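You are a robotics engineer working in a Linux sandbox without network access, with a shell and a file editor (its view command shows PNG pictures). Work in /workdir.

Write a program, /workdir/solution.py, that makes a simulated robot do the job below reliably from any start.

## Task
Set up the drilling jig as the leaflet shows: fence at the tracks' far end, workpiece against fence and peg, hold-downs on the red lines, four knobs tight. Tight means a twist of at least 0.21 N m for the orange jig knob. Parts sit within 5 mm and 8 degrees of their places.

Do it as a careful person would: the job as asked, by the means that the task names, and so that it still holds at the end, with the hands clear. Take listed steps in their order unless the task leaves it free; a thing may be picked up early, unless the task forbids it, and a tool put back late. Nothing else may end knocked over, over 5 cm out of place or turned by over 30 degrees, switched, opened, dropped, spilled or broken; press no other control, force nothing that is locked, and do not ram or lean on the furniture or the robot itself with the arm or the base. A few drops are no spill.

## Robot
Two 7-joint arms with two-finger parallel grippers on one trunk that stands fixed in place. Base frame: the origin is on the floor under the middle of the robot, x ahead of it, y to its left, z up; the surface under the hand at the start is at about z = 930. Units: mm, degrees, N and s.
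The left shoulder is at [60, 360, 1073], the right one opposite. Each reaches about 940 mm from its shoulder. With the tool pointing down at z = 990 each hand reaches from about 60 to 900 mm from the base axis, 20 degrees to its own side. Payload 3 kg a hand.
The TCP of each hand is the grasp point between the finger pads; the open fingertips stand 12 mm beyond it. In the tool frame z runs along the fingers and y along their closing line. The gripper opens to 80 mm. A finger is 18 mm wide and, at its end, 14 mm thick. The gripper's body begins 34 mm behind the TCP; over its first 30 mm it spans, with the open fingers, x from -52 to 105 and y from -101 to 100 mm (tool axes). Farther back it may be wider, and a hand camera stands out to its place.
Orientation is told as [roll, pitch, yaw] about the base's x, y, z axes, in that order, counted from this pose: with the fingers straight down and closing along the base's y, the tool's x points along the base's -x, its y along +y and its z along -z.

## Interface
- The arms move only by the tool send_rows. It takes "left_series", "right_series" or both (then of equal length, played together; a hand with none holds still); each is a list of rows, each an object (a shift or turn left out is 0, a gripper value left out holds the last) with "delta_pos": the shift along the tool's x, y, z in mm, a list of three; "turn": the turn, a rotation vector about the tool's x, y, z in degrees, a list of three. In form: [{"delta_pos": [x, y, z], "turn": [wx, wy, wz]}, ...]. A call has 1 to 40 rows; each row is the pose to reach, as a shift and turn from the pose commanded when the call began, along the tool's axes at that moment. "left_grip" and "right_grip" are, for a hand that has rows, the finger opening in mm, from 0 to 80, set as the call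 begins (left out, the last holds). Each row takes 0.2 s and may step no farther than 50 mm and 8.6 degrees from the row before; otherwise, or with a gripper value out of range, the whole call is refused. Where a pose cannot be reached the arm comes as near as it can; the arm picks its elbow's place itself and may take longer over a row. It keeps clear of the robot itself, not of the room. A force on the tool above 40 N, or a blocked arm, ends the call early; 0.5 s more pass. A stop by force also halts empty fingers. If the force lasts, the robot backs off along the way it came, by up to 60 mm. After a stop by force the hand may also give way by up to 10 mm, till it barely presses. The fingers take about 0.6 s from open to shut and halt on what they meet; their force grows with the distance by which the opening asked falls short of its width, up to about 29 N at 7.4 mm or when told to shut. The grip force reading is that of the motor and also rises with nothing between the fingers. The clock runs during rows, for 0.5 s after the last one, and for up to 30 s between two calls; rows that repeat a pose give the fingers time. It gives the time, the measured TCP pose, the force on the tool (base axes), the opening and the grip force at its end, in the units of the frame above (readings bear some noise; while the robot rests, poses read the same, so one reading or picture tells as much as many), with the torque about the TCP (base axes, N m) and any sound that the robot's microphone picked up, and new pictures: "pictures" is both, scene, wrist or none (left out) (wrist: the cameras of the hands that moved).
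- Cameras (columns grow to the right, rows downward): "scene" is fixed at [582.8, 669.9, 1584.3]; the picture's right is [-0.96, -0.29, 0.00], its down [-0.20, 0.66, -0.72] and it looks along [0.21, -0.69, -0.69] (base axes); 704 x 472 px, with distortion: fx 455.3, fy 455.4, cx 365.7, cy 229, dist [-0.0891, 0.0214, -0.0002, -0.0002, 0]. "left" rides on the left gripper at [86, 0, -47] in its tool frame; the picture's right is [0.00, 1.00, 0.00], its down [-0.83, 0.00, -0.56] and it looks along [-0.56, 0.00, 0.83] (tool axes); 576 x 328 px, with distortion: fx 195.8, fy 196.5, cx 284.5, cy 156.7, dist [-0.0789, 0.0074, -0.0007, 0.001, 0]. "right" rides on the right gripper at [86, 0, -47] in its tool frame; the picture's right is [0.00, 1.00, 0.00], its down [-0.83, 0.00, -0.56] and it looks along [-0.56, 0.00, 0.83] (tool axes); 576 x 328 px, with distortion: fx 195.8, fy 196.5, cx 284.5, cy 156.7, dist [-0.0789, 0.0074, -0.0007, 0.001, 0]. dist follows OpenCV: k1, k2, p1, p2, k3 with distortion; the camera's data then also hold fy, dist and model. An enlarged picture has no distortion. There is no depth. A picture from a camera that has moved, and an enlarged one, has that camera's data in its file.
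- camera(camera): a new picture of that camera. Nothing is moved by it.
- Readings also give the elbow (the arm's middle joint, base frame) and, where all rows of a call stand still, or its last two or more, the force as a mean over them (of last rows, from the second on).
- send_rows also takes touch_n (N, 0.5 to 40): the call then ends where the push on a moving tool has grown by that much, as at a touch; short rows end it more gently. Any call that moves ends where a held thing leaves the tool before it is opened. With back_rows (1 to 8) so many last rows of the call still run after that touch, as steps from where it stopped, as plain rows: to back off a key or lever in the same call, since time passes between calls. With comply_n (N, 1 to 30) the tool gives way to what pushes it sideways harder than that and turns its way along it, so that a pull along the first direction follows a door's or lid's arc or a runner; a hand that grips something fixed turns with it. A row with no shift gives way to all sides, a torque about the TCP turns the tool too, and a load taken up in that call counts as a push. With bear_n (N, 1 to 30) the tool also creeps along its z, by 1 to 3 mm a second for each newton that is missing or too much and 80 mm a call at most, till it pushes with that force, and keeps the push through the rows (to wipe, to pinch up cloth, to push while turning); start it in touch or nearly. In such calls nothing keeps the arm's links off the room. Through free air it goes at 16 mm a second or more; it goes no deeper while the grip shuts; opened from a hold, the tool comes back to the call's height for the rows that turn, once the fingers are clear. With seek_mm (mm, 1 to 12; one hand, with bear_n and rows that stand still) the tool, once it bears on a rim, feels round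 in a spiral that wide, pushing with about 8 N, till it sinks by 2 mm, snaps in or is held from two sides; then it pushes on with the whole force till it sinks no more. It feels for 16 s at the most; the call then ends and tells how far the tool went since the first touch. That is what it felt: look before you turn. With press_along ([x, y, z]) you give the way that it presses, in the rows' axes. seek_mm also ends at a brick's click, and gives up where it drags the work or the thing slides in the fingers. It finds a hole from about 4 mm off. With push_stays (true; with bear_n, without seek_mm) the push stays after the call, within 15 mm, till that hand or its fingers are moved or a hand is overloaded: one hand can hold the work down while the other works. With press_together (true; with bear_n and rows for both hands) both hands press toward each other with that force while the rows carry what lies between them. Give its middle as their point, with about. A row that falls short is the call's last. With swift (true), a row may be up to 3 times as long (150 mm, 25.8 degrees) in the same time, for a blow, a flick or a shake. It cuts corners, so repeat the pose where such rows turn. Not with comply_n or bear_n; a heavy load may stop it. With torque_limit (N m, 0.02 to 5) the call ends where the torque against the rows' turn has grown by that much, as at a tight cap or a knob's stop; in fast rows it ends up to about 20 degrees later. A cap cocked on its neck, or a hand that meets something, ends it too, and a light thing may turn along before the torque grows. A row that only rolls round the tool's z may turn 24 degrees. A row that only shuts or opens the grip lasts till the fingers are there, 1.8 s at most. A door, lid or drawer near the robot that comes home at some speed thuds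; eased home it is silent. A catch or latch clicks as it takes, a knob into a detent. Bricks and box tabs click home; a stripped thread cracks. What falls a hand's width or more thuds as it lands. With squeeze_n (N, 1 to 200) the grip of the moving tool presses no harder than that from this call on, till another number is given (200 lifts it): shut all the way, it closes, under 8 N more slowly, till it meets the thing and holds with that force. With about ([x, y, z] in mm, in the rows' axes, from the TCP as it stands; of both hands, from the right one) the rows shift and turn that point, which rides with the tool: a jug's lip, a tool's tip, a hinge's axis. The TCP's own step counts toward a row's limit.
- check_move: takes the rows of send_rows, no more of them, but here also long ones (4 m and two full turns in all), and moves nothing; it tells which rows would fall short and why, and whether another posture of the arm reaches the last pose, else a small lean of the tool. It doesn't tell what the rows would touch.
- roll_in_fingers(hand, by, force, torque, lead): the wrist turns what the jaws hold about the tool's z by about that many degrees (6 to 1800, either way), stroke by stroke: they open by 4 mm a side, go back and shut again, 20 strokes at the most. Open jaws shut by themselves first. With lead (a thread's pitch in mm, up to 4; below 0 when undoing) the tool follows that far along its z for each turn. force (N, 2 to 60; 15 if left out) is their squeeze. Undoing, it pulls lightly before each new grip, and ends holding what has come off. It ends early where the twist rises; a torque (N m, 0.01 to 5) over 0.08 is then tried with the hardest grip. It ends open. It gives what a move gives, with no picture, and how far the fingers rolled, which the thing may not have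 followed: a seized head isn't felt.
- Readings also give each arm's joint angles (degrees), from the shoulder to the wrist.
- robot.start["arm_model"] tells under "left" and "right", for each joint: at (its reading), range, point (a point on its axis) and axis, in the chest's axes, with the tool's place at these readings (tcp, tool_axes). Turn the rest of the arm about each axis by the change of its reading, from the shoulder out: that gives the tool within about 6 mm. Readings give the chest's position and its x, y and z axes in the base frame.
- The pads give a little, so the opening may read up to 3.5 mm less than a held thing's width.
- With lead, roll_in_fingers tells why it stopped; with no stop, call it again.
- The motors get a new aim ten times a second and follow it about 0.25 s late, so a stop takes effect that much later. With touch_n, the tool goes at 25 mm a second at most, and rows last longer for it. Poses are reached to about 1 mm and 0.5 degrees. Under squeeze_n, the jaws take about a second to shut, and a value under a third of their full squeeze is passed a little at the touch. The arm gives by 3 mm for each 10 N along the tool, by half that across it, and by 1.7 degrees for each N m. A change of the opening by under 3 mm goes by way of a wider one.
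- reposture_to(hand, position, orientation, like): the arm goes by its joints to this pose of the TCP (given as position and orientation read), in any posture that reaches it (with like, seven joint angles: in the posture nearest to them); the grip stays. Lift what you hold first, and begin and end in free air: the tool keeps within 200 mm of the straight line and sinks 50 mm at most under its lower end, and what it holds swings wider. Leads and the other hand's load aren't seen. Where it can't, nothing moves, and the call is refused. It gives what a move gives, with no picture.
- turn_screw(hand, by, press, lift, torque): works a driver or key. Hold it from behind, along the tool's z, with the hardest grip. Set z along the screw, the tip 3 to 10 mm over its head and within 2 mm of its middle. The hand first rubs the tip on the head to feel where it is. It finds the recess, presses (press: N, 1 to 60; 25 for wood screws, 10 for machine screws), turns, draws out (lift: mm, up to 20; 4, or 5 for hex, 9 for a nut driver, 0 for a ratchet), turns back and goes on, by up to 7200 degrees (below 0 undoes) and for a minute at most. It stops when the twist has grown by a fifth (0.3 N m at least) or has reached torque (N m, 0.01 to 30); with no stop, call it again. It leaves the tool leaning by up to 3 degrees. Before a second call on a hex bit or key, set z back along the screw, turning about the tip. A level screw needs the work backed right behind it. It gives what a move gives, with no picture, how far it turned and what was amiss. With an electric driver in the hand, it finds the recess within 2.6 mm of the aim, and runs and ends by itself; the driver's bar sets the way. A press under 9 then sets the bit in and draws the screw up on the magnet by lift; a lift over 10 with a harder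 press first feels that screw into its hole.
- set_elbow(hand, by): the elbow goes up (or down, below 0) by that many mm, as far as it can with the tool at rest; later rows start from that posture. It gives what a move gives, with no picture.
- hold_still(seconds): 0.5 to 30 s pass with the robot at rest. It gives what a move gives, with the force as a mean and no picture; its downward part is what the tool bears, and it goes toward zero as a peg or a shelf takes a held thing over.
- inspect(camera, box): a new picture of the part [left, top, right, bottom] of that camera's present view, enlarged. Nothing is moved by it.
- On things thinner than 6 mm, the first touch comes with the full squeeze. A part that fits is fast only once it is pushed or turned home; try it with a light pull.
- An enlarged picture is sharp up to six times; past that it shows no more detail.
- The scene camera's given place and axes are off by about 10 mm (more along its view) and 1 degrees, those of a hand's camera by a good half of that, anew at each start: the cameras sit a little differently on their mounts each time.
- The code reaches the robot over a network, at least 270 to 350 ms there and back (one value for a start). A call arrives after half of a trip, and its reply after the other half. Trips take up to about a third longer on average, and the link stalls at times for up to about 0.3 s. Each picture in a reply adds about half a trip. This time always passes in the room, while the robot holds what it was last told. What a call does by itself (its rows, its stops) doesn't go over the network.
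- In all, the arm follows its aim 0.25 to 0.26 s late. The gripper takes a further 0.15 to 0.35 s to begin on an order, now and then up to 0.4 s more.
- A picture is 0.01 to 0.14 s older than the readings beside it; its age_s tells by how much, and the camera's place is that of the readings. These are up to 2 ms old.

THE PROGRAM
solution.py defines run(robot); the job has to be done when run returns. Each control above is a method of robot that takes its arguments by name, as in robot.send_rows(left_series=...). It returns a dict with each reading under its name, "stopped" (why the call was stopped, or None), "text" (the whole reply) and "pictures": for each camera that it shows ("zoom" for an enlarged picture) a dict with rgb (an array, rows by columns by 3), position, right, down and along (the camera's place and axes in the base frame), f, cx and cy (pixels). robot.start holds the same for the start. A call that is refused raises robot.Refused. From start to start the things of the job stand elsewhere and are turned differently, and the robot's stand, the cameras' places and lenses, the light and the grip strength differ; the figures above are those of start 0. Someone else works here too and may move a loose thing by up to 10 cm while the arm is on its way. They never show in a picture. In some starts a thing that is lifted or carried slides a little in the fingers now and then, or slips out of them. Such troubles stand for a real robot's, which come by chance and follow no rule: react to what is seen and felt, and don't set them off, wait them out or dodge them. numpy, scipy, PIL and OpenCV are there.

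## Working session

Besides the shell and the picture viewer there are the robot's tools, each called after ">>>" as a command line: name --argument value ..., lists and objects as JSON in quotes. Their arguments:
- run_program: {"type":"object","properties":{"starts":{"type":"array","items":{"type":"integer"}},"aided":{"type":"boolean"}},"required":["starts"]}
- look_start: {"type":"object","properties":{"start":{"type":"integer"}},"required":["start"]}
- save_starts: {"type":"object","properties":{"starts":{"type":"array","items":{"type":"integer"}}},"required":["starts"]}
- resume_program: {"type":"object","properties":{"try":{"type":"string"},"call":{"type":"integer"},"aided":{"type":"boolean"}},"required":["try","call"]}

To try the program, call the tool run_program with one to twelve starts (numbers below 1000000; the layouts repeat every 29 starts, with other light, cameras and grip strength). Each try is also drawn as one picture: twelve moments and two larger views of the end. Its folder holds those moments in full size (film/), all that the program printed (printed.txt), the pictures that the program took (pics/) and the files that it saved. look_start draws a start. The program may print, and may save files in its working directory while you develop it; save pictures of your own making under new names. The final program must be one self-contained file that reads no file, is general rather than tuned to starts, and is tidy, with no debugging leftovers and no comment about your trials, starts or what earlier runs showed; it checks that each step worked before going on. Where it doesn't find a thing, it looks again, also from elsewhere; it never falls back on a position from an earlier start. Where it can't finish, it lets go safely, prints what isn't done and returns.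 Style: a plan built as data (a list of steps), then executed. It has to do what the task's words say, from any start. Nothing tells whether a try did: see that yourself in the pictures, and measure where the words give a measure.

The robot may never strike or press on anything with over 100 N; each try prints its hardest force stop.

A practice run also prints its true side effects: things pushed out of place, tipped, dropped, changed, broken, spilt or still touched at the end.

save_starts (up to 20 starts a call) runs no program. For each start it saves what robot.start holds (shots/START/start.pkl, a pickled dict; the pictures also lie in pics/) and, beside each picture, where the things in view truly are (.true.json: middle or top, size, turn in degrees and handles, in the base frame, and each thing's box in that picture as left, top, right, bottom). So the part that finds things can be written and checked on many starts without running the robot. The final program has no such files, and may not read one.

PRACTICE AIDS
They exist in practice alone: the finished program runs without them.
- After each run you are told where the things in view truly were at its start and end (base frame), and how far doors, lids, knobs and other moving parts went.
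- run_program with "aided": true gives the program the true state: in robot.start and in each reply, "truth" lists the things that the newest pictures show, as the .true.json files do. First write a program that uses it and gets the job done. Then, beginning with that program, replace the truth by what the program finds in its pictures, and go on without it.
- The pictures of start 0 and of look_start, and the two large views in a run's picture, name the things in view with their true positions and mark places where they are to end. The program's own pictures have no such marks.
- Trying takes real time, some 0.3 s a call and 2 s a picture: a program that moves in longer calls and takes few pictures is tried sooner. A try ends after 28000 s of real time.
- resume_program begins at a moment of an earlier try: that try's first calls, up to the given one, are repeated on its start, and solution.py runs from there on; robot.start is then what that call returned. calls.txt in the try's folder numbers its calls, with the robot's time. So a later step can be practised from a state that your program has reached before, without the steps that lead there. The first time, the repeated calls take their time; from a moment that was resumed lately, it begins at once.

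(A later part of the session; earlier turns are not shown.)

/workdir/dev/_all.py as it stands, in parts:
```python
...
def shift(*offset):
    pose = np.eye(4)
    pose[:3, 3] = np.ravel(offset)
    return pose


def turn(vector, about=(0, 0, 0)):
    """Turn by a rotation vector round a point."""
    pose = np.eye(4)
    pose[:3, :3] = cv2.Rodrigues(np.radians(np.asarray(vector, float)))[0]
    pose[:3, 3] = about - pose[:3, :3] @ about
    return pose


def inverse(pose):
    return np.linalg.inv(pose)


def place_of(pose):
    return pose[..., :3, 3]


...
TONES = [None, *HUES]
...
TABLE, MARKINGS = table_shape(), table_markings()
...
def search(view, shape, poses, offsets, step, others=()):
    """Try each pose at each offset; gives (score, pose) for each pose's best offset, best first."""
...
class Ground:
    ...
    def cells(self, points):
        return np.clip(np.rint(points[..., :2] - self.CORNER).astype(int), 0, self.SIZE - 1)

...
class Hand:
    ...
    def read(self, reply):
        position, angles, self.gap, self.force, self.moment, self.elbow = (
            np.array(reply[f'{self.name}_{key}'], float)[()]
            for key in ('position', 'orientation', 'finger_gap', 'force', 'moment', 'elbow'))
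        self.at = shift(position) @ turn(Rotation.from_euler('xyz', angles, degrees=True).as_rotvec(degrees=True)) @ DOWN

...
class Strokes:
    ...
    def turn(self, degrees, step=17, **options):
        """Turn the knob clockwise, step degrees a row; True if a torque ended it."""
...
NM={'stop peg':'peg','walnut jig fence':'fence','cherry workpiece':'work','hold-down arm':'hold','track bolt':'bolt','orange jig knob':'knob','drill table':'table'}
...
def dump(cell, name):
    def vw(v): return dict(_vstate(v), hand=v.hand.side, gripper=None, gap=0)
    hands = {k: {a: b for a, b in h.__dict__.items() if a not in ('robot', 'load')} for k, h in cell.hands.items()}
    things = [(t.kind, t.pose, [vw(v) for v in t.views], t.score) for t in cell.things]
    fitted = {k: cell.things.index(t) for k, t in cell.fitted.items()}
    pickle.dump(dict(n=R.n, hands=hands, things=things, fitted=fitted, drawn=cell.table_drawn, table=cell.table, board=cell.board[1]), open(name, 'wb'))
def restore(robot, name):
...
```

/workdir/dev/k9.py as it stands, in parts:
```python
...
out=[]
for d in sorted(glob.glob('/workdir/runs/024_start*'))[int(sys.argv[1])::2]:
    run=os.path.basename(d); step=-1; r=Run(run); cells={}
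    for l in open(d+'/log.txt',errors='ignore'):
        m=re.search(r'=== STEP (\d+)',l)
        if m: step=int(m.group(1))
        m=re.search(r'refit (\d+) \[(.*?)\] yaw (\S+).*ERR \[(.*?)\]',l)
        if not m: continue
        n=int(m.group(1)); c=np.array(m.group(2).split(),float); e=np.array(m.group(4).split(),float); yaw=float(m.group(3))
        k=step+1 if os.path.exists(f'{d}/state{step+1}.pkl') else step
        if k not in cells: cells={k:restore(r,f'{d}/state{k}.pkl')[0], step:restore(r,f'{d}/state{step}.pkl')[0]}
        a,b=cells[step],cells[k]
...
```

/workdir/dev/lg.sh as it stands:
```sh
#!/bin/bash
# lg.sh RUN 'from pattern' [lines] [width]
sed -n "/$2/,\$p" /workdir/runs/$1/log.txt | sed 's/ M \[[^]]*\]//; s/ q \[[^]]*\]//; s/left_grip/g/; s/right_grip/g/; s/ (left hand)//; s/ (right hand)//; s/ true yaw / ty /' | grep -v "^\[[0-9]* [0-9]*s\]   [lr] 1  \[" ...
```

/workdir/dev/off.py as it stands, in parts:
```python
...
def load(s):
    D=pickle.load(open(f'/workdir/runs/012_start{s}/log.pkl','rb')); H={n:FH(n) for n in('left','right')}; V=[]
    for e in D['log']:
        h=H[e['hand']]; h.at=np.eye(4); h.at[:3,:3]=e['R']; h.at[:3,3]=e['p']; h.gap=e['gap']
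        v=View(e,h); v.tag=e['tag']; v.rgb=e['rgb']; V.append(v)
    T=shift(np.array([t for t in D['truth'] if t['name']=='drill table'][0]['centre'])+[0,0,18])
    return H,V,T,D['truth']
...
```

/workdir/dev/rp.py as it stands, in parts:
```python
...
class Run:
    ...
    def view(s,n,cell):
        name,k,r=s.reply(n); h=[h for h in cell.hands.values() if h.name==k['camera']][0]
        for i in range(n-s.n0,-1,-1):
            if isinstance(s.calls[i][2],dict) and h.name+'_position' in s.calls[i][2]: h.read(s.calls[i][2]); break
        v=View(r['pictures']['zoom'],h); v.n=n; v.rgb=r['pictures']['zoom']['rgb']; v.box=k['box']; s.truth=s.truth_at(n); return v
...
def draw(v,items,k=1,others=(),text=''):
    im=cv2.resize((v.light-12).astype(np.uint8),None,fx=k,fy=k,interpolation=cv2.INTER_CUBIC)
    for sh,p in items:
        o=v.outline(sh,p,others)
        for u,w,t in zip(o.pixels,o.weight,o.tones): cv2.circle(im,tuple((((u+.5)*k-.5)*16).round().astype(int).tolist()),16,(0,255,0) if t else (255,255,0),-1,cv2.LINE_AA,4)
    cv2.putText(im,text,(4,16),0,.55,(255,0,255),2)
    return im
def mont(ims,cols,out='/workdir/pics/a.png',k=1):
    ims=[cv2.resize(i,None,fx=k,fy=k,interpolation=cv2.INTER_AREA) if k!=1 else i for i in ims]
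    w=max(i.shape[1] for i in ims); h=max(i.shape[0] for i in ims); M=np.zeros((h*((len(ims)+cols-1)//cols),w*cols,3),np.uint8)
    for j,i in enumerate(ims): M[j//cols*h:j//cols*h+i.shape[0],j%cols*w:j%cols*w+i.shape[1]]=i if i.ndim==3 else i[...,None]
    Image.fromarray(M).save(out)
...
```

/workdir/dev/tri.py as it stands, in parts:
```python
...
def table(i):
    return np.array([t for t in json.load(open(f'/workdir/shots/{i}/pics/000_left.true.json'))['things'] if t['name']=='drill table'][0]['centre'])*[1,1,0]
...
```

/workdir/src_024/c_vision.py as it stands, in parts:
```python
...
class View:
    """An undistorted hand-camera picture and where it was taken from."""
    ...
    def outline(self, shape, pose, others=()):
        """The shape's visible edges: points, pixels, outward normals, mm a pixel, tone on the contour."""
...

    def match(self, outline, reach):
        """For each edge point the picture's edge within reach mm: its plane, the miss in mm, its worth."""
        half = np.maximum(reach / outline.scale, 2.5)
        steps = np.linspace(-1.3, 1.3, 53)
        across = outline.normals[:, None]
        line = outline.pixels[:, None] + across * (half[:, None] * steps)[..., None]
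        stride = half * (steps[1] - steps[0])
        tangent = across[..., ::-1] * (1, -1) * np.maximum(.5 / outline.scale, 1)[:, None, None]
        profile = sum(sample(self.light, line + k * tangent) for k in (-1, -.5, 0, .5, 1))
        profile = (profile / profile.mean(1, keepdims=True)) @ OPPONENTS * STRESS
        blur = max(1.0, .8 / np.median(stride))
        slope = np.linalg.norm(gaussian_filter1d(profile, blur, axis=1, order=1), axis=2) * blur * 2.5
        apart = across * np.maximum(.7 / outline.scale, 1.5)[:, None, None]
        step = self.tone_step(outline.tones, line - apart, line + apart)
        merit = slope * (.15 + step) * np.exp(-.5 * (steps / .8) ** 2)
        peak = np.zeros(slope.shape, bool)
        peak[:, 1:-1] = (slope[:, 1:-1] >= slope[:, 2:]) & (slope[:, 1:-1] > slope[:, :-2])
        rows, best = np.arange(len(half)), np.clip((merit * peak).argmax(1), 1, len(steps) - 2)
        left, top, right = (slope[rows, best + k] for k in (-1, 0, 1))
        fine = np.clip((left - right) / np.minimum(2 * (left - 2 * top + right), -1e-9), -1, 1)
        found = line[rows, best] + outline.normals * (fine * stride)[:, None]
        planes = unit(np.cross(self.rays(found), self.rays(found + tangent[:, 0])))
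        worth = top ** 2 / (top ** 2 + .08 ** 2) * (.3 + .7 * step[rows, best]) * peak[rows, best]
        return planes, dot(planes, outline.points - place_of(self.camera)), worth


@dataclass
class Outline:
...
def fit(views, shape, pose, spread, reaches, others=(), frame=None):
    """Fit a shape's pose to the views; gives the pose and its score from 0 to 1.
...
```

```bash
cd /workdir/dev && cat > k10.py <<'EOF'
"""hold-down and knob truth through the clamp knob steps"""
import sys,pickle,re,numpy as np
for run in sys.argv[1:]:
    f=open(f'/workdir/runs/{run}/replies.pkl','rb'); C=[]
    while True:
        try: C.append(pickle.load(f))
        except EOFError: break
    L=open(f'/workdir/runs/{run}/log.txt',errors='ignore').read()
    n0=int(re.search(r'\[(\d+) \d+s\] === STEP 15',L).group(1)); n1=int(re.search(r'\[(\d+) \d+s\] === STEP 16',L).group(1)); last=None; print(run,n0,n1)
    ev=''
    for n in range(n0,len(C)):
        name,k,r=C[n]
        if name=='send_rows':
            if k.get('touch_n')==4: ev+=' draw'
            elif k.get('torque_limit'): ev+=' t'
            elif k.get('touch_n')==3.5: ev+=' pull'
        if isinstance(r,dict) and 'truth' in r:
            T=r['truth']['things'] if isinstance(r['truth'],dict) else r['truth']; side=-1 if n<n1 else 1
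            tab=[t for t in T if t['name']=='drill table']
            if not tab: continue
            c=np.array(tab[0]['centre'][:2])+(20,100*side)
            s=' '.join(f"{t['name'][:4]} {t['centre'][0]-c[0]:.0f},{t['centre'][1]-c[1]:.0f}"+(f" yaw {t['yaw']-90*side:.0f}" if t['name'][0]=='h' else '') for t in sorted(T,key=lambda t:t['name']) if t['name'] in('hold-down arm','track bolt') and np.linalg.norm(t['centre'][:2]-c)<25)
            if s and (s!=last or ev): print('  ',n,ev,'->',s); last=s; ev=''
EOF
python3 k10.py 024_start99 024_start105 024_start107 024_start93 024_start103 023_start72 023_start84
```

```text
024_start99 832 911
   832  -> hold -1,10 yaw 1 trac -1,0
   856  -> hold -1,10 yaw 1 trac -1,1
   857  -> hold -1,10 yaw 1 trac -1,0
   858  pull -> hold -1,10 yaw 1 trac -1,0
   871  -> hold -1,9 yaw 1 trac -1,0
   872  draw -> hold 0,9 yaw 1 trac 1,0
   873  t -> hold 0,9 yaw 2 trac 1,0
   875  t -> hold 0,9 yaw 2 trac 1,0
   877  t -> hold 1,9 yaw 2 trac 0,0
   878  -> hold 0,9 yaw 2 trac 0,0
   879  t -> hold 2,9 yaw 2 trac 1,0
   881  t -> hold 0,9 yaw 2 trac 0,0
   882  -> hold 0,9 yaw 2 trac -1,0
   883  t -> hold 2,9 yaw 0 trac 1,-1
   884  -> hold 2,9 yaw 0 trac 1,0
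   885  t -> hold 1,9 yaw 1 trac 0,-1
   886  -> hold 1,9 yaw 1 trac 0,0
   887  t -> hold 1,9 yaw 1 trac 1,0
   909  -> hold 0,9 yaw 1 trac 0,0
   911  -> hold -1,-9 yaw 1 trac -2,0
   957  -> hold -3,-8 yaw 1 trac -3,0
   958  -> hold -2,-8 yaw 1 trac -2,0
   959  pull -> hold -2,-8 yaw 1 trac -2,0
   960  -> hold -2,-8 yaw 1 trac -3,0
   973  draw -> hold 0,-8 yaw 1 trac 1,0
   974  t -> hold -1,-8 yaw 2 trac -2,0
   975  -> hold -1,-9 yaw 2 trac -2,0
   976  t -> hold 0,-9 yaw 1 trac 1,0
   977  -> hold 0,-9 yaw 1 trac 0,0
   978  t -> hold -1,-9 yaw 2 trac -2,0
   980  t -> hold -1,-9 yaw 2 trac 0,0
   982  t -> hold -1,-9 yaw 2 trac -2,0
   984  t -> hold -1,-9 yaw 2 trac -2,0
   986  t -> hold 0,-9 yaw 3 trac 0,0
   988  t -> hold 0,-9 yaw 3 trac 0,0
   1003  -> hold 0,-9 yaw 3 trac -1,0
   1004  -> hold 0,-9 yaw 3 trac 0,0
   1005  draw -> hold 2,-9 yaw 5 trac 2,0
   1006  t -> hold 2,-9 yaw 5 trac 2,0
   1008  t -> hold 2,-9 yaw 5 trac 2,0
   1020  -> hold 2,-10 yaw 5 trac 2,0
   1023  -> hold 2,-10 yaw 6 trac 2,0
   1024  draw -> hold 2,-10 yaw 6 trac 1,0
   1025  t -> hold 2,-10 yaw 6 trac 1,0
   1027  t -> hold 2,-9 yaw 6 trac 1,0
   1038  -> hold 2,-10 yaw 6 trac 1,0
024_start105 628 735
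   628  -> hold -1,9 yaw 0 trac 0,0
   649  -> hold -1,9 yaw 0 trac -2,0
   650  pull -> hold -1,9 yaw 0 trac -2,0
   651  -> hold -1,9 yaw 0 trac -1,0
   665  t -> hold -1,9 yaw 0 trac -1,1
   666  -> hold 0,9 yaw 0 trac 0,0
   667  t -> hold 0,9 yaw 0 trac 1,0
   668  -> hold -1,9 yaw 0 trac 0,0
   669  t -> hold 0,10 yaw 0 trac 1,0
   671  t -> hold -1,10 yaw 0 trac 0,1
   673  t -> hold -1,10 yaw 0 trac -1,1
   674  -> hold -1,10 yaw 0 trac 0,1
   675  t -> hold -1,10 yaw 0 trac 0,1
   677  t -> hold -1,10 yaw 0 trac 0,1
   679  t -> hold -1,10 yaw 0 trac -1,0
   693  -> hold 0,10 yaw 0 trac 0,0
   694  draw -> hold 4,10 yaw -4 trac 4,0
   695  t -> hold 5,10 yaw -6 trac 5,0
   697  t -> hold 5,10 yaw -6 trac 5,0
   710  -> hold 4,10 yaw -6 trac 4,0
   712  draw -> hold 4,10 yaw -5 trac 2,0
   713  t -> hold 4,10 yaw -5 trac 2,1
   715  t -> hold 4,10 yaw -5 trac 2,1
   734  -> hold 4,10 yaw -5 trac 2,0
   735  -> hold 0,-10 yaw 0 trac -1,0
   757  -> hold -1,-10 yaw 0 trac -2,0
   759  pull -> hold -1,-10 yaw 0 trac -2,0
   760  -> hold -2,-10 yaw 0 trac -3,0
   775  -> hold -2,-10 yaw 1 trac -3,0
   776  draw -> hold 0,-10 yaw 0 trac 1,0
   777  t -> hold 0,-10 yaw 0 trac 1,0
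   779  t -> hold 1,-10 yaw 0 trac 2,0
   781  t -> hold 1,-9 yaw 0 trac 1,0
   783  t -> hold 1,-10 yaw 0 trac 1,0
   784  -> hold 1,-10 yaw 0 trac 2,0
   785  t -> hold 1,-10 yaw 0 trac 1,0
   786  -> hold 1,-10 yaw 0 trac 2,0
   787  t -> hold 1,-9 yaw 0 trac 1,0
   789  t -> hold 1,-9 yaw 0 trac 2,0
   791  t -> hold 1,-10 yaw 0 trac 1,0
024_start107 612 685
   612  -> hold -2,9 yaw 0 trac -1,-1
   636  -> hold -2,9 yaw 0 trac -2,-1
   638  pull -> hold -2,9 yaw 0 trac -2,-1
   650  -> hold -2,9 yaw 0 trac -1,0
   651  t -> hold -2,9 yaw 0 trac -2,-1
   653  t -> hold -2,9 yaw 0 trac -2,-1
   655  t -> hold -2,9 yaw 0 trac -1,-1
   657  t -> hold -2,9 yaw 0 trac -1,-1
   659  t -> hold -2,10 yaw 0 trac -1,0
   661  t -> hold -2,10 yaw 0 trac -1,0
   663  t -> hold -1,9 yaw -1 trac -1,-1
   664  -> hold -1,9 yaw -1 trac -1,0
   665  t -> hold -1,10 yaw -1 trac -1,0
   666  -> hold -1,9 yaw -1 trac -1,-1
   676  -> hold -1,10 yaw -1 trac -1,0
   681  -> hold -1,9 yaw -1 trac -1,-1
   682  -> hold -2,10 yaw -1 trac -1,0
   683  -> hold -2,10 yaw -1 trac -2,0
   685  -> hold -1,-8 yaw 0 trac -1,0
   705  -> hold -1,-8 yaw 0 trac -2,0
   707  pull -> hold -2,-8 yaw 0 trac -3,0
   722  -> hold -2,-8 yaw 0 trac -2,0
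   723  draw -> hold 0,-8 yaw 0 trac 1,0
   724  t -> hold 0,-8 yaw 0 trac 1,0
   725  -> hold 0,-8 yaw 0 trac 0,0
   726  t -> hold 0,-8 yaw 0 trac 1,0
   728  t -> hold 0,-8 yaw 0 trac 0,0
   730  t -> hold 0,-8 yaw 0 trac 0,0
   732  t -> hold 0,-9 yaw 0 trac 1,0
   733  -> hold 0,-9 yaw 0 trac 0,0
   734  t -> hold 0,-9 yaw 0 trac 1,0
   735  -> hold 0,-9 yaw 0 trac 0,0
   736  t -> hold 0,-9 yaw 0 trac 1,0
   738  t -> hold 0,-9 yaw 0 trac 0,0
024_start93 714 784
   714  -> hold 0,9 yaw 0 trac 0,0
   736  pull -> hold 0,9 yaw 0 trac 0,0
   751  t -> hold 0,9 yaw 0 trac 0,0
   753  t -> hold 0,9 yaw 0 trac -1,0
   755  t -> hold 0,9 yaw 0 trac 0,0
   756  -> hold 0,9 yaw 0 trac 1,0
   757  t -> hold 0,9 yaw 0 trac -1,0
   759  t -> hold 0,9 yaw 0 trac 1,0
   761  t -> hold 0,9 yaw 0 trac -1,0
   763  t -> hold 0,9 yaw 0 trac 0,0
   765  t -> hold 0,9 yaw 0 trac 0,0
   784  -> hold -1,-9 yaw 0 trac -1,0
   806  -> hold -1,-9 yaw 0 trac -2,0
   807  pull -> hold -1,-9 yaw 0 trac -2,0
   808  -> hold -1,-9 yaw 0 trac -1,0
   809  -> hold -1,-9 yaw 0 trac -2,0
   822  -> hold -1,-9 yaw 0 trac -1,0
   823  draw -> hold 2,-9 yaw 0 trac 3,0
   824  t -> hold 3,-9 yaw -1 trac 3,0
   826  t -> hold 3,-9 yaw -1 trac 3,0
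   828  t -> hold 3,-9 yaw -1 trac 3,0
   830  t -> hold 3,-9 yaw -1 trac 3,0
   832  t -> hold 3,-9 yaw -1 trac 3,0
   834  t -> hold 3,-9 yaw -1 trac 4,0
   836  t -> hold 3,-9 yaw -1 trac 3,0
   838  t -> hold 3,-9 yaw -1 trac 3,0
   853  draw -> hold 3,-9 yaw -1 trac 2,0
   854  t -> hold 2,-10 yaw -1 trac 1,0
   855  -> hold 2,-10 yaw -1 trac 2,0
   856  t -> hold 2,-9 yaw -1 trac 1,0
024_start103 895 984
   895  -> hold -1,10 yaw 0 trac -2,0
   918  -> hold -2,10 yaw 0 trac -2,0
   919  pull -> hold -2,10 yaw 0 trac -1,0
   920  -> hold -1,10 yaw 0 trac -1,0
   933  draw -> hold -1,10 yaw 0 trac -2,0
   934  t -> hold -1,10 yaw 0 trac -2,0
   935  -> hold -1,10 yaw 0 trac -1,0
   936  t -> hold -1,9 yaw 0 trac -1,-1
   937  -> hold -1,9 yaw 0 trac -1,0
   938  t -> hold -2,9 yaw 0 trac -3,0
   940  t -> hold -2,9 yaw 0 trac -1,0
   942  t -> hold -1,9 yaw 0 trac -1,-1
   944  t -> hold -2,9 yaw 0 trac -1,-1
   945  -> hold -2,9 yaw 0 trac -1,0
   946  t -> hold -2,9 yaw 0 trac -1,0
   947  -> hold -1,9 yaw 0 trac 0,0
   948  t -> hold -2,9 yaw 0 trac -2,0
   950  t -> hold -2,9 yaw 0 trac -1,0
   952  t -> hold -2,9 yaw 0 trac -1,0
   953  -> hold -2,9 yaw 0 trac -2,-1
   954  t -> hold -2,9 yaw -1 trac -1,0
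   956  t -> hold -2,9 yaw -1 trac -2,-1
   958  t -> hold -2,9 yaw -1 trac -1,-1
   959  -> hold -2,9 yaw -1 trac -1,0
   960  t -> hold -2,9 yaw -1 trac -1,-1
   961  -> hold -2,9 yaw -1 trac -1,0
   962  t -> hold -1,9 yaw -1 trac -1,-1
   964  t -> hold -2,9 yaw -1 trac -2,0
   966  t -> hold -2,9 yaw -1 trac -1,-1
   984  -> hold 2,-11 yaw 0 trac 1,-1
   1031  -> hold 2,-11 yaw 0 trac 2,-1
   1032  -> hold 2,-10 yaw 0 trac 3,-1
   1033  pull -> hold 2,-10 yaw 0 trac 3,-1
   1049  draw -> hold 2,-10 yaw 0 trac 2,-1
   1050  t -> hold 2,-10 yaw 0 trac 1,0
   1051  -> hold 2,-10 yaw 0 trac 1,-1
   1052  t -> hold 2,-10 yaw 0 trac 2,0
   1053  -> hold 2,-10 yaw 0 trac 2,-1
   1054  t -> hold 1,-10 yaw 0 trac 2,0
   1055  -> hold 1,-10 yaw 0 trac 2,-1
   1056  t -> hold 1,-10 yaw 1 trac 1,0
   1057  -> hold 1,-10 yaw 1 trac 1,-1
   1058  t -> hold 1,-9 yaw 1 trac 2,0
   1059  -> hold 1,-9 yaw 1 trac 2,-1
   1060  t -> hold 1,-10 yaw 0 trac 2,-1
   1062  t -> hold 1,-10 yaw 0 trac 1,0
   1063  -> hold 1,-10 yaw 0 trac 1,-1
   1064  t -> hold 1,-10 yaw 0 trac 1,-1
023_start72 694 802
   694  -> hold -1,9 yaw 0 trac 0,0
   714  -> hold 0,9 yaw 0 trac 0,0
   716  -> hold 0,10 yaw 0 trac -1,1
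   717  -> hold 0,10 yaw 0 trac -1,0
   718  pull -> hold 0,10 yaw 0 trac -1,1
   732  t -> hold 0,10 yaw 0 trac -1,0
   734  t -> hold 0,10 yaw 0 trac 0,0
   736  t -> hold 0,10 yaw 0 trac -1,0
   738  t -> hold 0,10 yaw 0 trac 0,0
   740  t -> hold 0,10 yaw 0 trac -1,0
   742  t -> hold 0,10 yaw 0 trac 0,0
   743  -> hold 0,10 yaw 0 trac -1,0
   744  t -> hold 0,10 yaw 0 trac -1,0
   746  t -> hold 0,10 yaw 0 trac 0,0
   761  draw -> hold 3,10 yaw -5 trac 3,0
   762  t -> hold 3,10 yaw -5 trac 4,0
   764  t -> hold 3,10 yaw -5 trac 4,0
   777  -> hold 3,10 yaw -5 trac 3,0
   780  draw -> hold 3,10 yaw -5 trac 2,0
   781  t -> hold 4,10 yaw -5 trac 3,0
   783  t -> hold 4,10 yaw -5 trac 3,0
   797  -> hold 3,10 yaw -5 trac 2,0
   802  -> hold -2,-8 yaw 0 trac -2,0
   850  -> hold -2,-8 yaw 0 trac -3,1
   851  -> hold -2,-8 yaw 0 trac -1,0
   852  pull -> hold -2,-8 yaw 0 trac -1,0
   867  t -> hold -1,-8 yaw 0 trac 0,0
   868  -> hold 0,-8 yaw 0 trac 1,0
   869  t -> hold -1,-9 yaw 0 trac -2,0
   870  -> hold -1,-9 yaw 0 trac -1,0
   871  t -> hold 0,-10 yaw 0 trac 0,0
   872  -> hold 0,-10 yaw 0 trac 1,0
   873  t -> hold -1,-10 yaw 0 trac -1,0
   875  t -> hold -1,-10 yaw 0 trac 0,0
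   877  t -> hold -1,-10 yaw 1 trac -1,0
   879  t -> hold 0,-10 yaw 1 trac 1,0
   881  t -> hold 0,-10 yaw 1 trac 1,-1
023_start84 695 804
   695  -> hold 2,9 yaw -1 trac 1,-1
   718  -> hold 1,9 yaw -1 trac 0,-1
   720  pull -> hold 1,9 yaw -1 trac 0,-1
   722  -> hold 1,9 yaw -1 trac 0,0
   735  draw -> hold 3,9 yaw 0 trac 4,0
   736  t -> hold 4,9 yaw 0 trac 4,0
   738  t -> hold 4,9 yaw 0 trac 4,-1
   739  -> hold 4,9 yaw 0 trac 4,0
   740  t -> hold 4,9 yaw 0 trac 4,-1
   741  -> hold 4,9 yaw 0 trac 3,0
   742  t -> hold 4,9 yaw 0 trac 3,-1
   743  -> hold 4,9 yaw 0 trac 3,0
   744  t -> hold 4,9 yaw 0 trac 4,0
   746  t -> hold 4,9 yaw 0 trac 4,0
   747  -> hold 4,9 yaw 0 trac 3,0
   748  t -> hold 4,9 yaw 0 trac 4,-1
   750  t -> hold 4,9 yaw 0 trac 3,0
   764  -> hold 4,9 yaw 0 trac 3,-1
   765  draw -> hold 4,9 yaw 1 trac 3,-1
   766  t -> hold 4,9 yaw 1 trac 3,-1
   768  t -> hold 4,9 yaw 1 trac 3,-1
   782  -> hold 3,9 yaw 1 trac 3,0
   783  draw -> hold 3,9 yaw 1 trac 3,-1
   784  t -> hold 3,9 yaw 1 trac 3,-1
   803  -> hold 4,9 yaw 1 trac 3,-1
   804  -> hold 2,-10 yaw -1 trac 1,-1
   861  -> hold 2,-10 yaw 0 trac 1,-1
   888  -> hold 2,-10 yaw 0 trac 1,0
   889  -> hold 2,-10 yaw 0 trac 2,0
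   890  pull -> hold 2,-10 yaw 0 trac 1,-1
   891  -> hold 2,-10 yaw 0 trac 1,0
   906  t -> hold 2,-10 yaw 0 trac 3,0
   908  t -> hold 2,-10 yaw 0 trac 2,0
   910  t -> hold 2,-10 yaw 0 trac 2,-1
   911  -> hold 2,-10 yaw 0 trac 2,0
   912  t -> hold 2,-10 yaw 0 trac 2,-1
   913  -> hold 2,-10 yaw 0 trac 1,0
   914  t -> hold 2,-10 yaw 0 trac 2,-1
   915  -> hold 2,-10 yaw 0 trac 2,0
   916  t -> hold 2,-10 yaw 0 trac 2,0
   917  -> hold 2,-10 yaw 0 trac 2,-1
   918  t -> hold 2,-10 yaw 0 trac 2,0
   919  -> hold 2,-10 yaw 0 trac 2,-1
   920  t -> hold 2,-10 yaw 0 trac 2,-1
```

```bash
cd /workdir/dev && cat > k11.py <<'EOF'
"""bench of table refits with variants"""
from rp import *
import re,rp
FLOOR=[.3]
src=open('/workdir/src/c_vision.py').read()
import textwrap
a=src.index('    def match('); b=src.index('@dataclass')
code=textwrap.dedent(src[a:b]).replace('(.3 + .7 * step[rows, best])','(floor + (1 - floor) * step[rows, best])').replace("    worth =","    floor = np.where(outline.tones == TONES.index('red'), FLOOR[0], .3)\n    worth =")
g=rp.__dict__; g['FLOOR']=FLOOR; exec(code,g); View.match=g['match']
out=[]
for d in sorted(glob.glob('/workdir/runs/024_start*')+glob.glob('/workdir/runs/023_start[78][1247]'))[int(sys.argv[1])::2]:
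    run=os.path.basename(d); step=-1; r=Run(run); cells={}
    for l in open(d+'/log.txt',errors='ignore'):
        m=re.search(r'=== STEP (\d+)',l)
        if m: step=int(m.group(1))
        m=re.search(r'refit (\d+) \[(.*?)\] yaw (\S+).*ERR \[(.*?)\]',l)
        if not m or step not in (3,8,10,12,13,14,15,16): continue
        n=int(m.group(1)); c=np.array(m.group(2).split(),float); e=np.array(m.group(4).split(),float); yaw=float(m.group(3))
        k=step+1 if os.path.exists(f'{d}/state{step+1}.pkl') else step
        if k not in cells: cells={k:restore(r,f'{d}/state{k}.pkl')[0], step:restore(r,f'{d}/state{step}.pkl')[0]}
        a,b=cells[step],cells[k]
        v=r.view(n,b)
        true=shift(*(c-e)[:2],b.table[2,3])@turn(yaw*Z)
        parts=[(t.shape,true@inverse(b.table)@t.pose) for name,t in b.fitted.items() if name in a.fitted or any(np.linalg.norm(np.array(x['centre'])-t.middle)<12 for x in r.truth if NM.get(x['name'])==t.kind)]
        rows=[]
        for floor in (.3,0):
          FLOOR[0]=floor
          for along in (-5,-2,0,2,5):
            pose,score=fit([v],TABLE,true@shift(along*X),(2,2,.01,.01,.01,.5),(6,4,3,2,1.2,1,1),parts)
            rows.append((place_of(inverse(true)@pose)[0],score))
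        out.append((run,n,step,np.array(rows).reshape(2,5,2)))
pickle.dump(out,open(f'/tmp/k11_{sys.argv[1]}.pkl','wb'))
EOF
time (python3 k11.py 0 & python3 k11.py 1; wait)
cat > k11b.py <<'EOF'
import pickle,numpy as np
np.set_printoptions(precision=1,suppress=True,linewidth=200)
O=pickle.load(open('/tmp/k11_0.pkl','rb'))+pickle.load(open('/tmp/k11_1.pkl','rb'))
A=np.array([o[3] for o in O]); S=np.array([o[2] for o in O])
for s in sorted(set(S)):
    for f in (0,1):
        a=A[S==s,f]; pick=(a[:,[0,2,4],1]-.002*abs(a[:,[0,2,4],0])).argmax(1); e=a[:,[0,2,4],0][np.arange(len(a)),pick]
        print(s,f,len(a),'rms by start',np.sqrt((a[:,:,0]**2).mean(0)),'max',abs(a[:,:,0]).max(0),'multi: >2:',(abs(e)>2).sum(),'mean',e.mean().round(2))
EOF
python3 k11b.py
```

```text
3 0 62 rms by start [3.2 0.9 0.6 0.6 2.2] max [6.9 2.7 2.1 2.  6.6] multi: >2: 1 mean -0.27
3 1 62 rms by start [3.4 1.  0.6 0.7 2.3] max [7.2 2.7 2.1 2.2 6.6] multi: >2: 1 mean -0.27
8 0 55 rms by start [3.9 0.5 0.5 0.7 1.6] max [6.7 1.7 1.8 2.5 4. ] multi: >2: 1 mean 0.29
8 1 55 rms by start [4.1 0.5 0.5 0.7 1.8] max [7.2 1.7 1.8 2.5 4.9] multi: >2: 1 mean 0.3
10 0 56 rms by start [3.9 1.1 0.6 0.8 2.6] max [7.2 3.8 1.7 2.1 4.8] multi: >2: 0 mean 0.22
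10 1 56 rms by start [4.4 1.1 0.6 0.9 3.5] max [7.2 3.8 1.7 2.1 5.2] multi: >2: 0 mean 0.22
12 0 75 rms by start [1.7 0.5 0.4 0.6 2.6] max [5.1 1.1 1.1 2.4 5.2] multi: >2: 0 mean -0.21
12 1 75 rms by start [2.2 0.5 0.4 0.6 2.8] max [5.1 1.2 1.1 2.4 5.1] multi: >2: 0 mean -0.22
13 0 37 rms by start [3.4 0.5 0.5 1.1 3.2] max [5.5 1.1 1.2 3.2 4.8] multi: >2: 1 mean 0.12
13 1 37 rms by start [3.9 0.5 0.5 1.1 3.4] max [5.5 1.  1.2 3.2 5. ] multi: >2: 1 mean 0.14
14 0 37 rms by start [3.  0.8 0.6 0.8 3.5] max [4.9 1.8 1.7 2.5 5.1] multi: >2: 2 mean -0.02
14 1 37 rms by start [3.3 0.8 0.6 0.8 3.7] max [5.  2.  1.7 2.5 5.2] multi: >2: 2 mean 0.01
15 0 54 rms by start [4.4 1.  0.5 1.  4.2] max [6.8 2.1 1.5 2.3 5.9] multi: >2: 5 mean 0.24
15 1 54 rms by start [4.6 1.  0.6 1.  4.3] max [6.8 2.  1.5 2.3 5.9] multi: >2: 7 mean 0.32
16 0 75 rms by start [4.6 1.  0.5 1.1 4. ] max [7.4 2.2 1.7 2.6 5.7] multi: >2: 5 mean 0.47
16 1 75 rms by start [4.7 1.1 0.5 1.2 4. ] max [7.4 2.3 1.7 2.6 5.7] multi: >2: 12 mean 0.95
real	3m3.782s
user	4m57.469s
sys	0m2.523s
```

```bash
cd /workdir && grep -aE "^\[[0-9]{3,4} [0-9]+s\] table" runs/02[34]_start*/log.txt | sed -E 's/runs\/(.*)\/log.txt:/\1 /; s/true yaw.*//; s/table \[[^]]*\]//' | cut -c1-100; echo; dev/lg.sh 024_start114 'STEP 10 ' 200 170 | grep -E "PUSH|measure|TROUB|STEP|load|PICK|TOUCH" | head -60
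```

```text
023_start73 [144 276s]  yaw 0.1 tilt 0.0 ERR [1.  0.6 0.2] 
023_start73 [422 882s]  yaw -0.2 tilt 0.0 ERR [ 0.8 -0.4  0.2] 
023_start73 [447 924s]  yaw -0.2 tilt 0.0 ERR [-7.9 -0.4  0.2] 
023_start73 [473 969s]  yaw -0.1 tilt 0.0 ERR [ 1.8 -0.1  0.2] 
023_start74 [247 465s]  yaw 8.8 tilt 0.0 ERR [0.9 0.9 0.1] 
023_start74 [522 1043s]  yaw 0.5 tilt 0.0 ERR [0.1 0.6 0.1] 
023_start78 [352 678s]  yaw -0.2 tilt 0.0 ERR [ 1.3  0.  -0. ] 
023_start78 [378 720s]  yaw -0.1 tilt 0.0 ERR [ 1.3 -0.2 -0. ] 
023_start78 [404 763s]  yaw -0.3 tilt 0.0 ERR [ 1.2  0.1 -0. ] 
023_start80 [235 430s]  yaw 8.5 tilt 0.0 ERR [1.1 0.8 0. ] 
023_start80 [492 990s]  yaw 1.0 tilt 0.0 ERR [-7.1 -0.   0. ] 
023_start80 [918 1841s]  yaw 0.2 tilt 0.0 ERR [-0.1 -0.1  0. ] 
023_start80 [1003 2035s]  yaw 0.3 tilt 0.0 ERR [ 0.4 -0.2  0. ] 
023_start80 [1087 2220s]  yaw 0.2 tilt 0.0 ERR [ 0.2 -0.2  0. ] 
023_start85 [249 484s]  yaw 7.8 tilt 0.0 ERR [ 0.2  0.1 -0.1] 
023_start85 [305 581s]  yaw 7.7 tilt 0.0 ERR [ 0.1  0.2 -0.1] 
023_start85 [348 651s]  yaw 7.7 tilt 0.0 ERR [-4.1 -1.2 -0.1] 
023_start85 [391 721s]  yaw 7.7 tilt 0.0 ERR [ 0.4 -0.4 -0.1] 
024_start103 [315 532s]  yaw 8.3 tilt 0.0 ERR [ 0.8  0.  -0. ] 
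024_start103 [563 1029s]  yaw 0.1 tilt 0.0 ERR [ 1.1  0.8 -0. ] 
024_start104 [587 1200s]  yaw 0.0 tilt 0.0 ERR [-8.3  0.7  0.1] 
024_start108 [1024 2047s]  yaw -0.2 tilt 0.0 ERR [-0.5  0.3  0.1] 
024_start108 [1100 2210s]  yaw 0.2 tilt 0.0 ERR [-0.   1.   0.1] 
024_start108 [1152 2295s]  yaw -1.0 tilt 0.0 ERR [-0.9 -0.3  0.1] 
024_start108 [1207 2425s]  yaw -0.2 tilt 0.0 ERR [-0.3  0.4  0.1] 
024_start109 [223 407s]  yaw 8.5 tilt 0.0 ERR [0.8 0.5 0.1] 
024_start109 [494 973s]  yaw 0.7 tilt 0.0 ERR [ 0.8 -0.1  0.1] 
024_start114 [243 451s]  yaw 8.6 tilt 0.0 ERR [ 1.6  1.  -0. ] 
024_start114 [497 988s]  yaw 0.8 tilt 0.0 ERR [-0.   0.7 -0. ] 

[501 995s] === STEP 10 left clamp bolt
[508 1006s] PICK bolt left cost 0.4 lean 0>0 final True tcp [ 0. -0. 39.]
[518 1024s] load before bolt [ 619.5   86.8 1000.8] yaw 179.9 tilt 0.2 ERR [ 0.5 -0.2 -1.2] ty 90.0 tilt 0
[519 1024s] load bolt slid [-0.19  0.16  0.13  0.12  0.18  0.59] [ 619.7   86.7 1000.9] yaw -179.5 tilt 0.2 ERR [ 0.7 -0.3 -1.1] ty 90.0 tilt 0
[523 1037s]   l 6 {'touch_n': 2} [668.2, 87.4, 1005.7] [0.2, 0.0, -30.0] F [0.1, 0.8, -0.4] g 6.7 stopped in row 5: TOUCH 
[529 1043s] measure True bolt 528 0.74 [668.   87.3 991.5] yaw -150.9 tilt 0.0 ERR [ 1.  -0.7 -0.5] ty 90.0 tilt 0 rel [-91.11  99.81 -10.5 ]
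[529 1043s] PUSH bolt [1.   0.01 0.  ] 111.1
[540 1069s] measure True bolt 539 0.74 [777.   87.3 991.5] yaw -120.0 tilt 0.0 ERR [-1.  -0.7 -0.5] ty 90.0 tilt 0 rel [ 18.1   99.88 -10.5 ]
[540 1069s] PUSH bolt [1.   0.01 0.  ] 1.9
[551 1092s] measure True bolt 550 0.74 [777.   87.7 991.5] yaw -119.8 tilt 0.0 ERR [-1.  -0.3 -0.5] ty 90.0 tilt 0 rel [ 17.96  99.95 -10.5 ]
[551 1092s] PUSH bolt [1.   0.01 0.  ] 2.0
[563 1115s] measure True bolt 562 0.74 [777.1  87.6 991.5] yaw -140.4 tilt 0.0 ERR [-0.9 -0.4 -0.5] ty 90.0 tilt 0 rel [ 18.39  99.86 -10.5 ]
[563 1115s] PUSH bolt [1.   0.01 0.  ] 1.6
[574 1138s] measure True bolt 573 0.77 [777.3  87.6 991.5] yaw -111.1 tilt 0.0 ERR [-0.7 -0.4 -0.5] ty 90.0 tilt 0 rel [ 18.39 100.   -10.5 ]
[574 1138s] PUSH bolt [1.   0.01 0.  ] 1.6
[580 1154s] TROUBLE the bolt does not slide to its place
[585 1161s] measure True bolt 584 0.73 [777.7  87.7 991.5] yaw -141.3 tilt 0.0 ERR [-0.3 -0.3 -0.5] ty 90.0 tilt 0 rel [ 18.39  99.89 -10.5 ]
[585 1161s] PUSH bolt [1.   0.01 0.  ] 1.6
[596 1184s] measure True bolt 595 0.76 [777.7  87.5 991.5] yaw -153.6 tilt 0.0 ERR [-0.3 -0.5 -0.5] ty 90.0 tilt 0 rel [ 18.68  99.94 -10.5 ]
[596 1184s] === STEP 11 right clamp bolt
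[603 1205s] PICK bolt left cost 52.8 lean 51>50 final False tcp [-9.73  0.   24.63]
[612 1230s] load before bolt [ 651.9   27.4 1015.7] yaw -59.5 tilt 0.3 ERR [-0.1  0.4  0.7] ty -150.0 tilt 1
[613 1230s] load bolt slid [-0.05 -0.39 -0.22 -0.08  0.07 -1.86] [ 651.6   27.3 1015.5] yaw -61.3 tilt 0.4 ERR [-0.4  0.3  0.5] ty -149.0 tilt 1
[613 1230s] TROUBLE the bolt has slid too far in the fingers
[617 1243s]   l 17 {'touch_n': 2.5} [638.6, 409.9, 948.1] [2.7, 51.0, 92.3] F [1.1, -0.2, 1.0] g 6.5 stopped in row 17: TOUCH 
[626 1266s] PICK bolt left cost 58.4 lean 1>1 final False tcp [-6.89  0.   21.78]
[634 1289s] load before bolt [694.9  -9.3 998.1] yaw -29.3 tilt 100.8 ERR [ 1.9 -0.3  0.1] ty 59.0 tilt 100
[635 1289s] load bolt slid [ 0.05  0.38  0.08  0.   -0.    3.28] [694.6  -9.6 998. ] yaw -46.3 tilt 100.8 ERR [ 0.6 -1.6  0. ] ty 59.0 tilt 100
[640 1296s]   l 7 {'touch_n': 2.5} [698.4, -10.1, 994.3] [3.2, -1.3, -28.8] F [-0.4, 0.1, 0.7] g 6.5 stopped in row 5: TOUCH 
[647 1315s] PICK bolt right cost 40.4 lean 41>60 final False tcp [-9.86  0.   22.92]
[656 1342s] load before bolt [ 657.5   28.4 1014.6] yaw -29.6 tilt 0.2 ERR [0.5 0.4 0.6] ty -119.0 tilt 1
[657 1342s] load bolt slid [ 0.12 -0.15  0.04 -0.06 -0.24 -0.75] [ 657.5   28.3 1014.6] yaw -30.4 tilt 0.4 ERR [0.5 0.3 0.6] ty -119.0 tilt 1
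[662 1349s]   r 8 {'touch_n': 2.5} [649.2, 32.9, 1002.0] [0.1, 59.9, 151.3] F [0.3, 0.9, 0.3] g 6.3 stopped in row 6: TOUCH 
[668 1359s] PICK bolt right cost 0.2 lean 0>0 final True tcp [ 0.  0. 39.]
[676 1374s] load before bolt [ 622.6 -112.5 1003.2] yaw -179.9 tilt 0.5 ERR [-0.4  2.5 -0.8] ty -91.0 tilt 0
[677 1374s] load bolt slid [-0.04  3.34  0.95  0.27  0.04 -0.13] [ 622.6 -115.7 1004.2] yaw 180.0 tilt 0.8 ERR [-0.4 -0.7  1.2] ty -91.0 tilt 1
[680 1386s]   r 6 {'touch_n': 2} [670.6, -109.7, 1006.7] [-0.1, -0.2, 90.5] F [0.3, -0.8, -0.2] g 7.1 stopped in row 4: TOUCH 
[686 1392s] measure True bolt 685 0.79 [ 671.1 -112.   991.5] yaw -180.0 tilt 0.0 ERR [ 0.1  0.  -0.5] ty -90.0 tilt 0 rel [-89.21 -99.32 -10.5 ]
[686 1392s] PUSH bolt [1.   0.01 0.  ] 109.2
[697 1419s] measure True bolt 696 0.85 [ 779.8 -111.3  991.5] yaw -149.4 tilt 0.0 ERR [ 0.8  0.7 -0.5] ty -90.0 tilt 0 rel [ 19.45 -99.7  -10.5 ]
[697 1419s] === STEP 12 workpiece
[707 1436s] PICK work right cost 0.4 lean 1>0 final True tcp [ 0. 10. 16.]
[715 1452s] load before work [ 757.3  -14.4 1000.7] yaw -179.5 tilt 0.5 ERR [ 0.3 -1.4  1.7] ty 90.0 tilt 1
[716 1452s] load work slid [ 0.08 -0.11 -1.05 -0.55 -0.03  0.01] [757.2 -14.4 999.6] yaw -179.5 tilt 0.8 ERR [ 0.2 -0.4  0.6] ty 90.0 tilt 0
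```

```bash
cd /workdir/dev && cat > k12.py <<'EOF'
from rp import *
import re
ims=[]
for d in sorted(glob.glob('/workdir/runs/02[34]_start*')):
    run=os.path.basename(d); step=-1; r=None
    for l in open(d+'/log.txt',errors='ignore'):
        m=re.search(r'=== STEP (\d+)',l)
        if m: step=int(m.group(1))
        m=re.search(r'\[(\d+) \d+s\] table \[(.*?)\] yaw (\S+).*ERR \[(.*?)\]',l)
        if not m or step<0: continue
        r=r or Run(run)
        n=int(m.group(1)); c=np.array(m.group(2).split(),float); e=np.array(m.group(4).split(),float); yaw=float(m.group(3))
        a=restore(r,f'{d}/state{step}.pkl')[0]; v=r.view(n,a)
        true=shift(*(c-e)[:2],a.table[2,3])@turn(yaw*Z)
        parts=[(t.shape,true@inverse(a.table)@t.pose) for t in a.fitted.values()]
        res=[]
        for along in range(-12,13,4):
            pose,score=fit([v],TABLE,true@shift(along*X),(3,3,.01,.01,.01,1),(4,3,2,1.2,1),parts)
            res.append((place_of(inverse(true)@pose)[0],score))
        res=np.array(res); o=np.argsort(-res[:,1]); other=[i for i in o if abs(res[i,0]-res[o[0],0])>2.5][0]
        print(run,n,step,'was',e[0],'best',res[o[0]].round(2),'second',res[other].round(2))
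        if abs(e[0])>3: ims.append(draw(v,[(TABLE,true@shift(e[0]*X))],1,parts,f'{run} {n}'))
mont(ims,2)
EOF
python3 k12.py
```

```text
023_start73 144 1 was 1.0 best [0.07 0.76] second [-7.58  0.57]
023_start73 422 8 was 0.8 best [1.01 0.69] second [-8.24  0.62]
023_start73 447 8 was -7.9 best [0.21 0.72] second [-7.93  0.63]
023_start73 473 8 was 1.8 best [1.28 0.7 ] second [-7.68  0.64]
023_start74 247 4 was 0.9 best [2.89 0.77] second [-3.31  0.61]
023_start74 522 9 was 0.1 best [-0.04  0.7 ] second [-7.06  0.68]
023_start78 352 8 was 1.3 best [0.25 0.73] second [-7.66  0.63]
023_start78 378 8 was 1.3 best [-0.28  0.74] second [-8.07  0.65]
023_start78 404 8 was 1.2 best [-0.21  0.74] second [-8.01  0.63]
023_start80 235 4 was 1.1 best [2.62 0.76] second [-6.8   0.62]
023_start80 492 9 was -7.1 best [-0.03  0.7 ] second [-7.2   0.68]
023_start80 918 16 was -0.1 best [0.78 0.73] second [-7.9  0.7]
023_start80 1003 16 was 0.4 best [1.07 0.72] second [-7.86  0.71]
023_start80 1087 16 was 0.2 best [0.94 0.73] second [-8.05  0.71]
023_start85 249 4 was 0.2 best [0.   0.75] second [-6.84  0.64]
023_start85 305 6 was 0.1 best [-0.16  0.76] second [-7.04  0.68]
023_start85 348 6 was -4.1 best [-0.42  0.74] second [-7.1   0.65]
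023_start85 391 6 was 0.4 best [-0.36  0.75] second [-6.89  0.66]
024_start103 315 4 was 0.8 best [2.31 0.74] second [-7.19  0.61]
024_start103 563 9 was 1.1 best [1.01 0.7 ] second [-7.46  0.61]
024_start104 587 13 was -8.3 best [1.22 0.68] second [-8.34  0.62]
024_start108 1024 16 was -0.5 best [0.64 0.75] second [15.43  0.73]
024_start108 1100 16 was -0.0 best [-0.24  0.73] second [-7.74  0.66]
024_start108 1152 16 was -0.9 best [0.32 0.72] second [-8.06  0.65]
024_start108 1207 16 was -0.3 best [-0.03  0.74] second [-7.78  0.65]
024_start109 223 4 was 0.8 best [2.2  0.75] second [-7.49  0.62]
024_start109 494 9 was 0.8 best [1.02 0.72] second [-7.92  0.64]
024_start114 243 4 was 1.6 best [2.54 0.7 ] second [-6.71  0.58]
024_start114 497 9 was -0.0 best [-0.2   0.68] second [-6.77  0.6 ]
```

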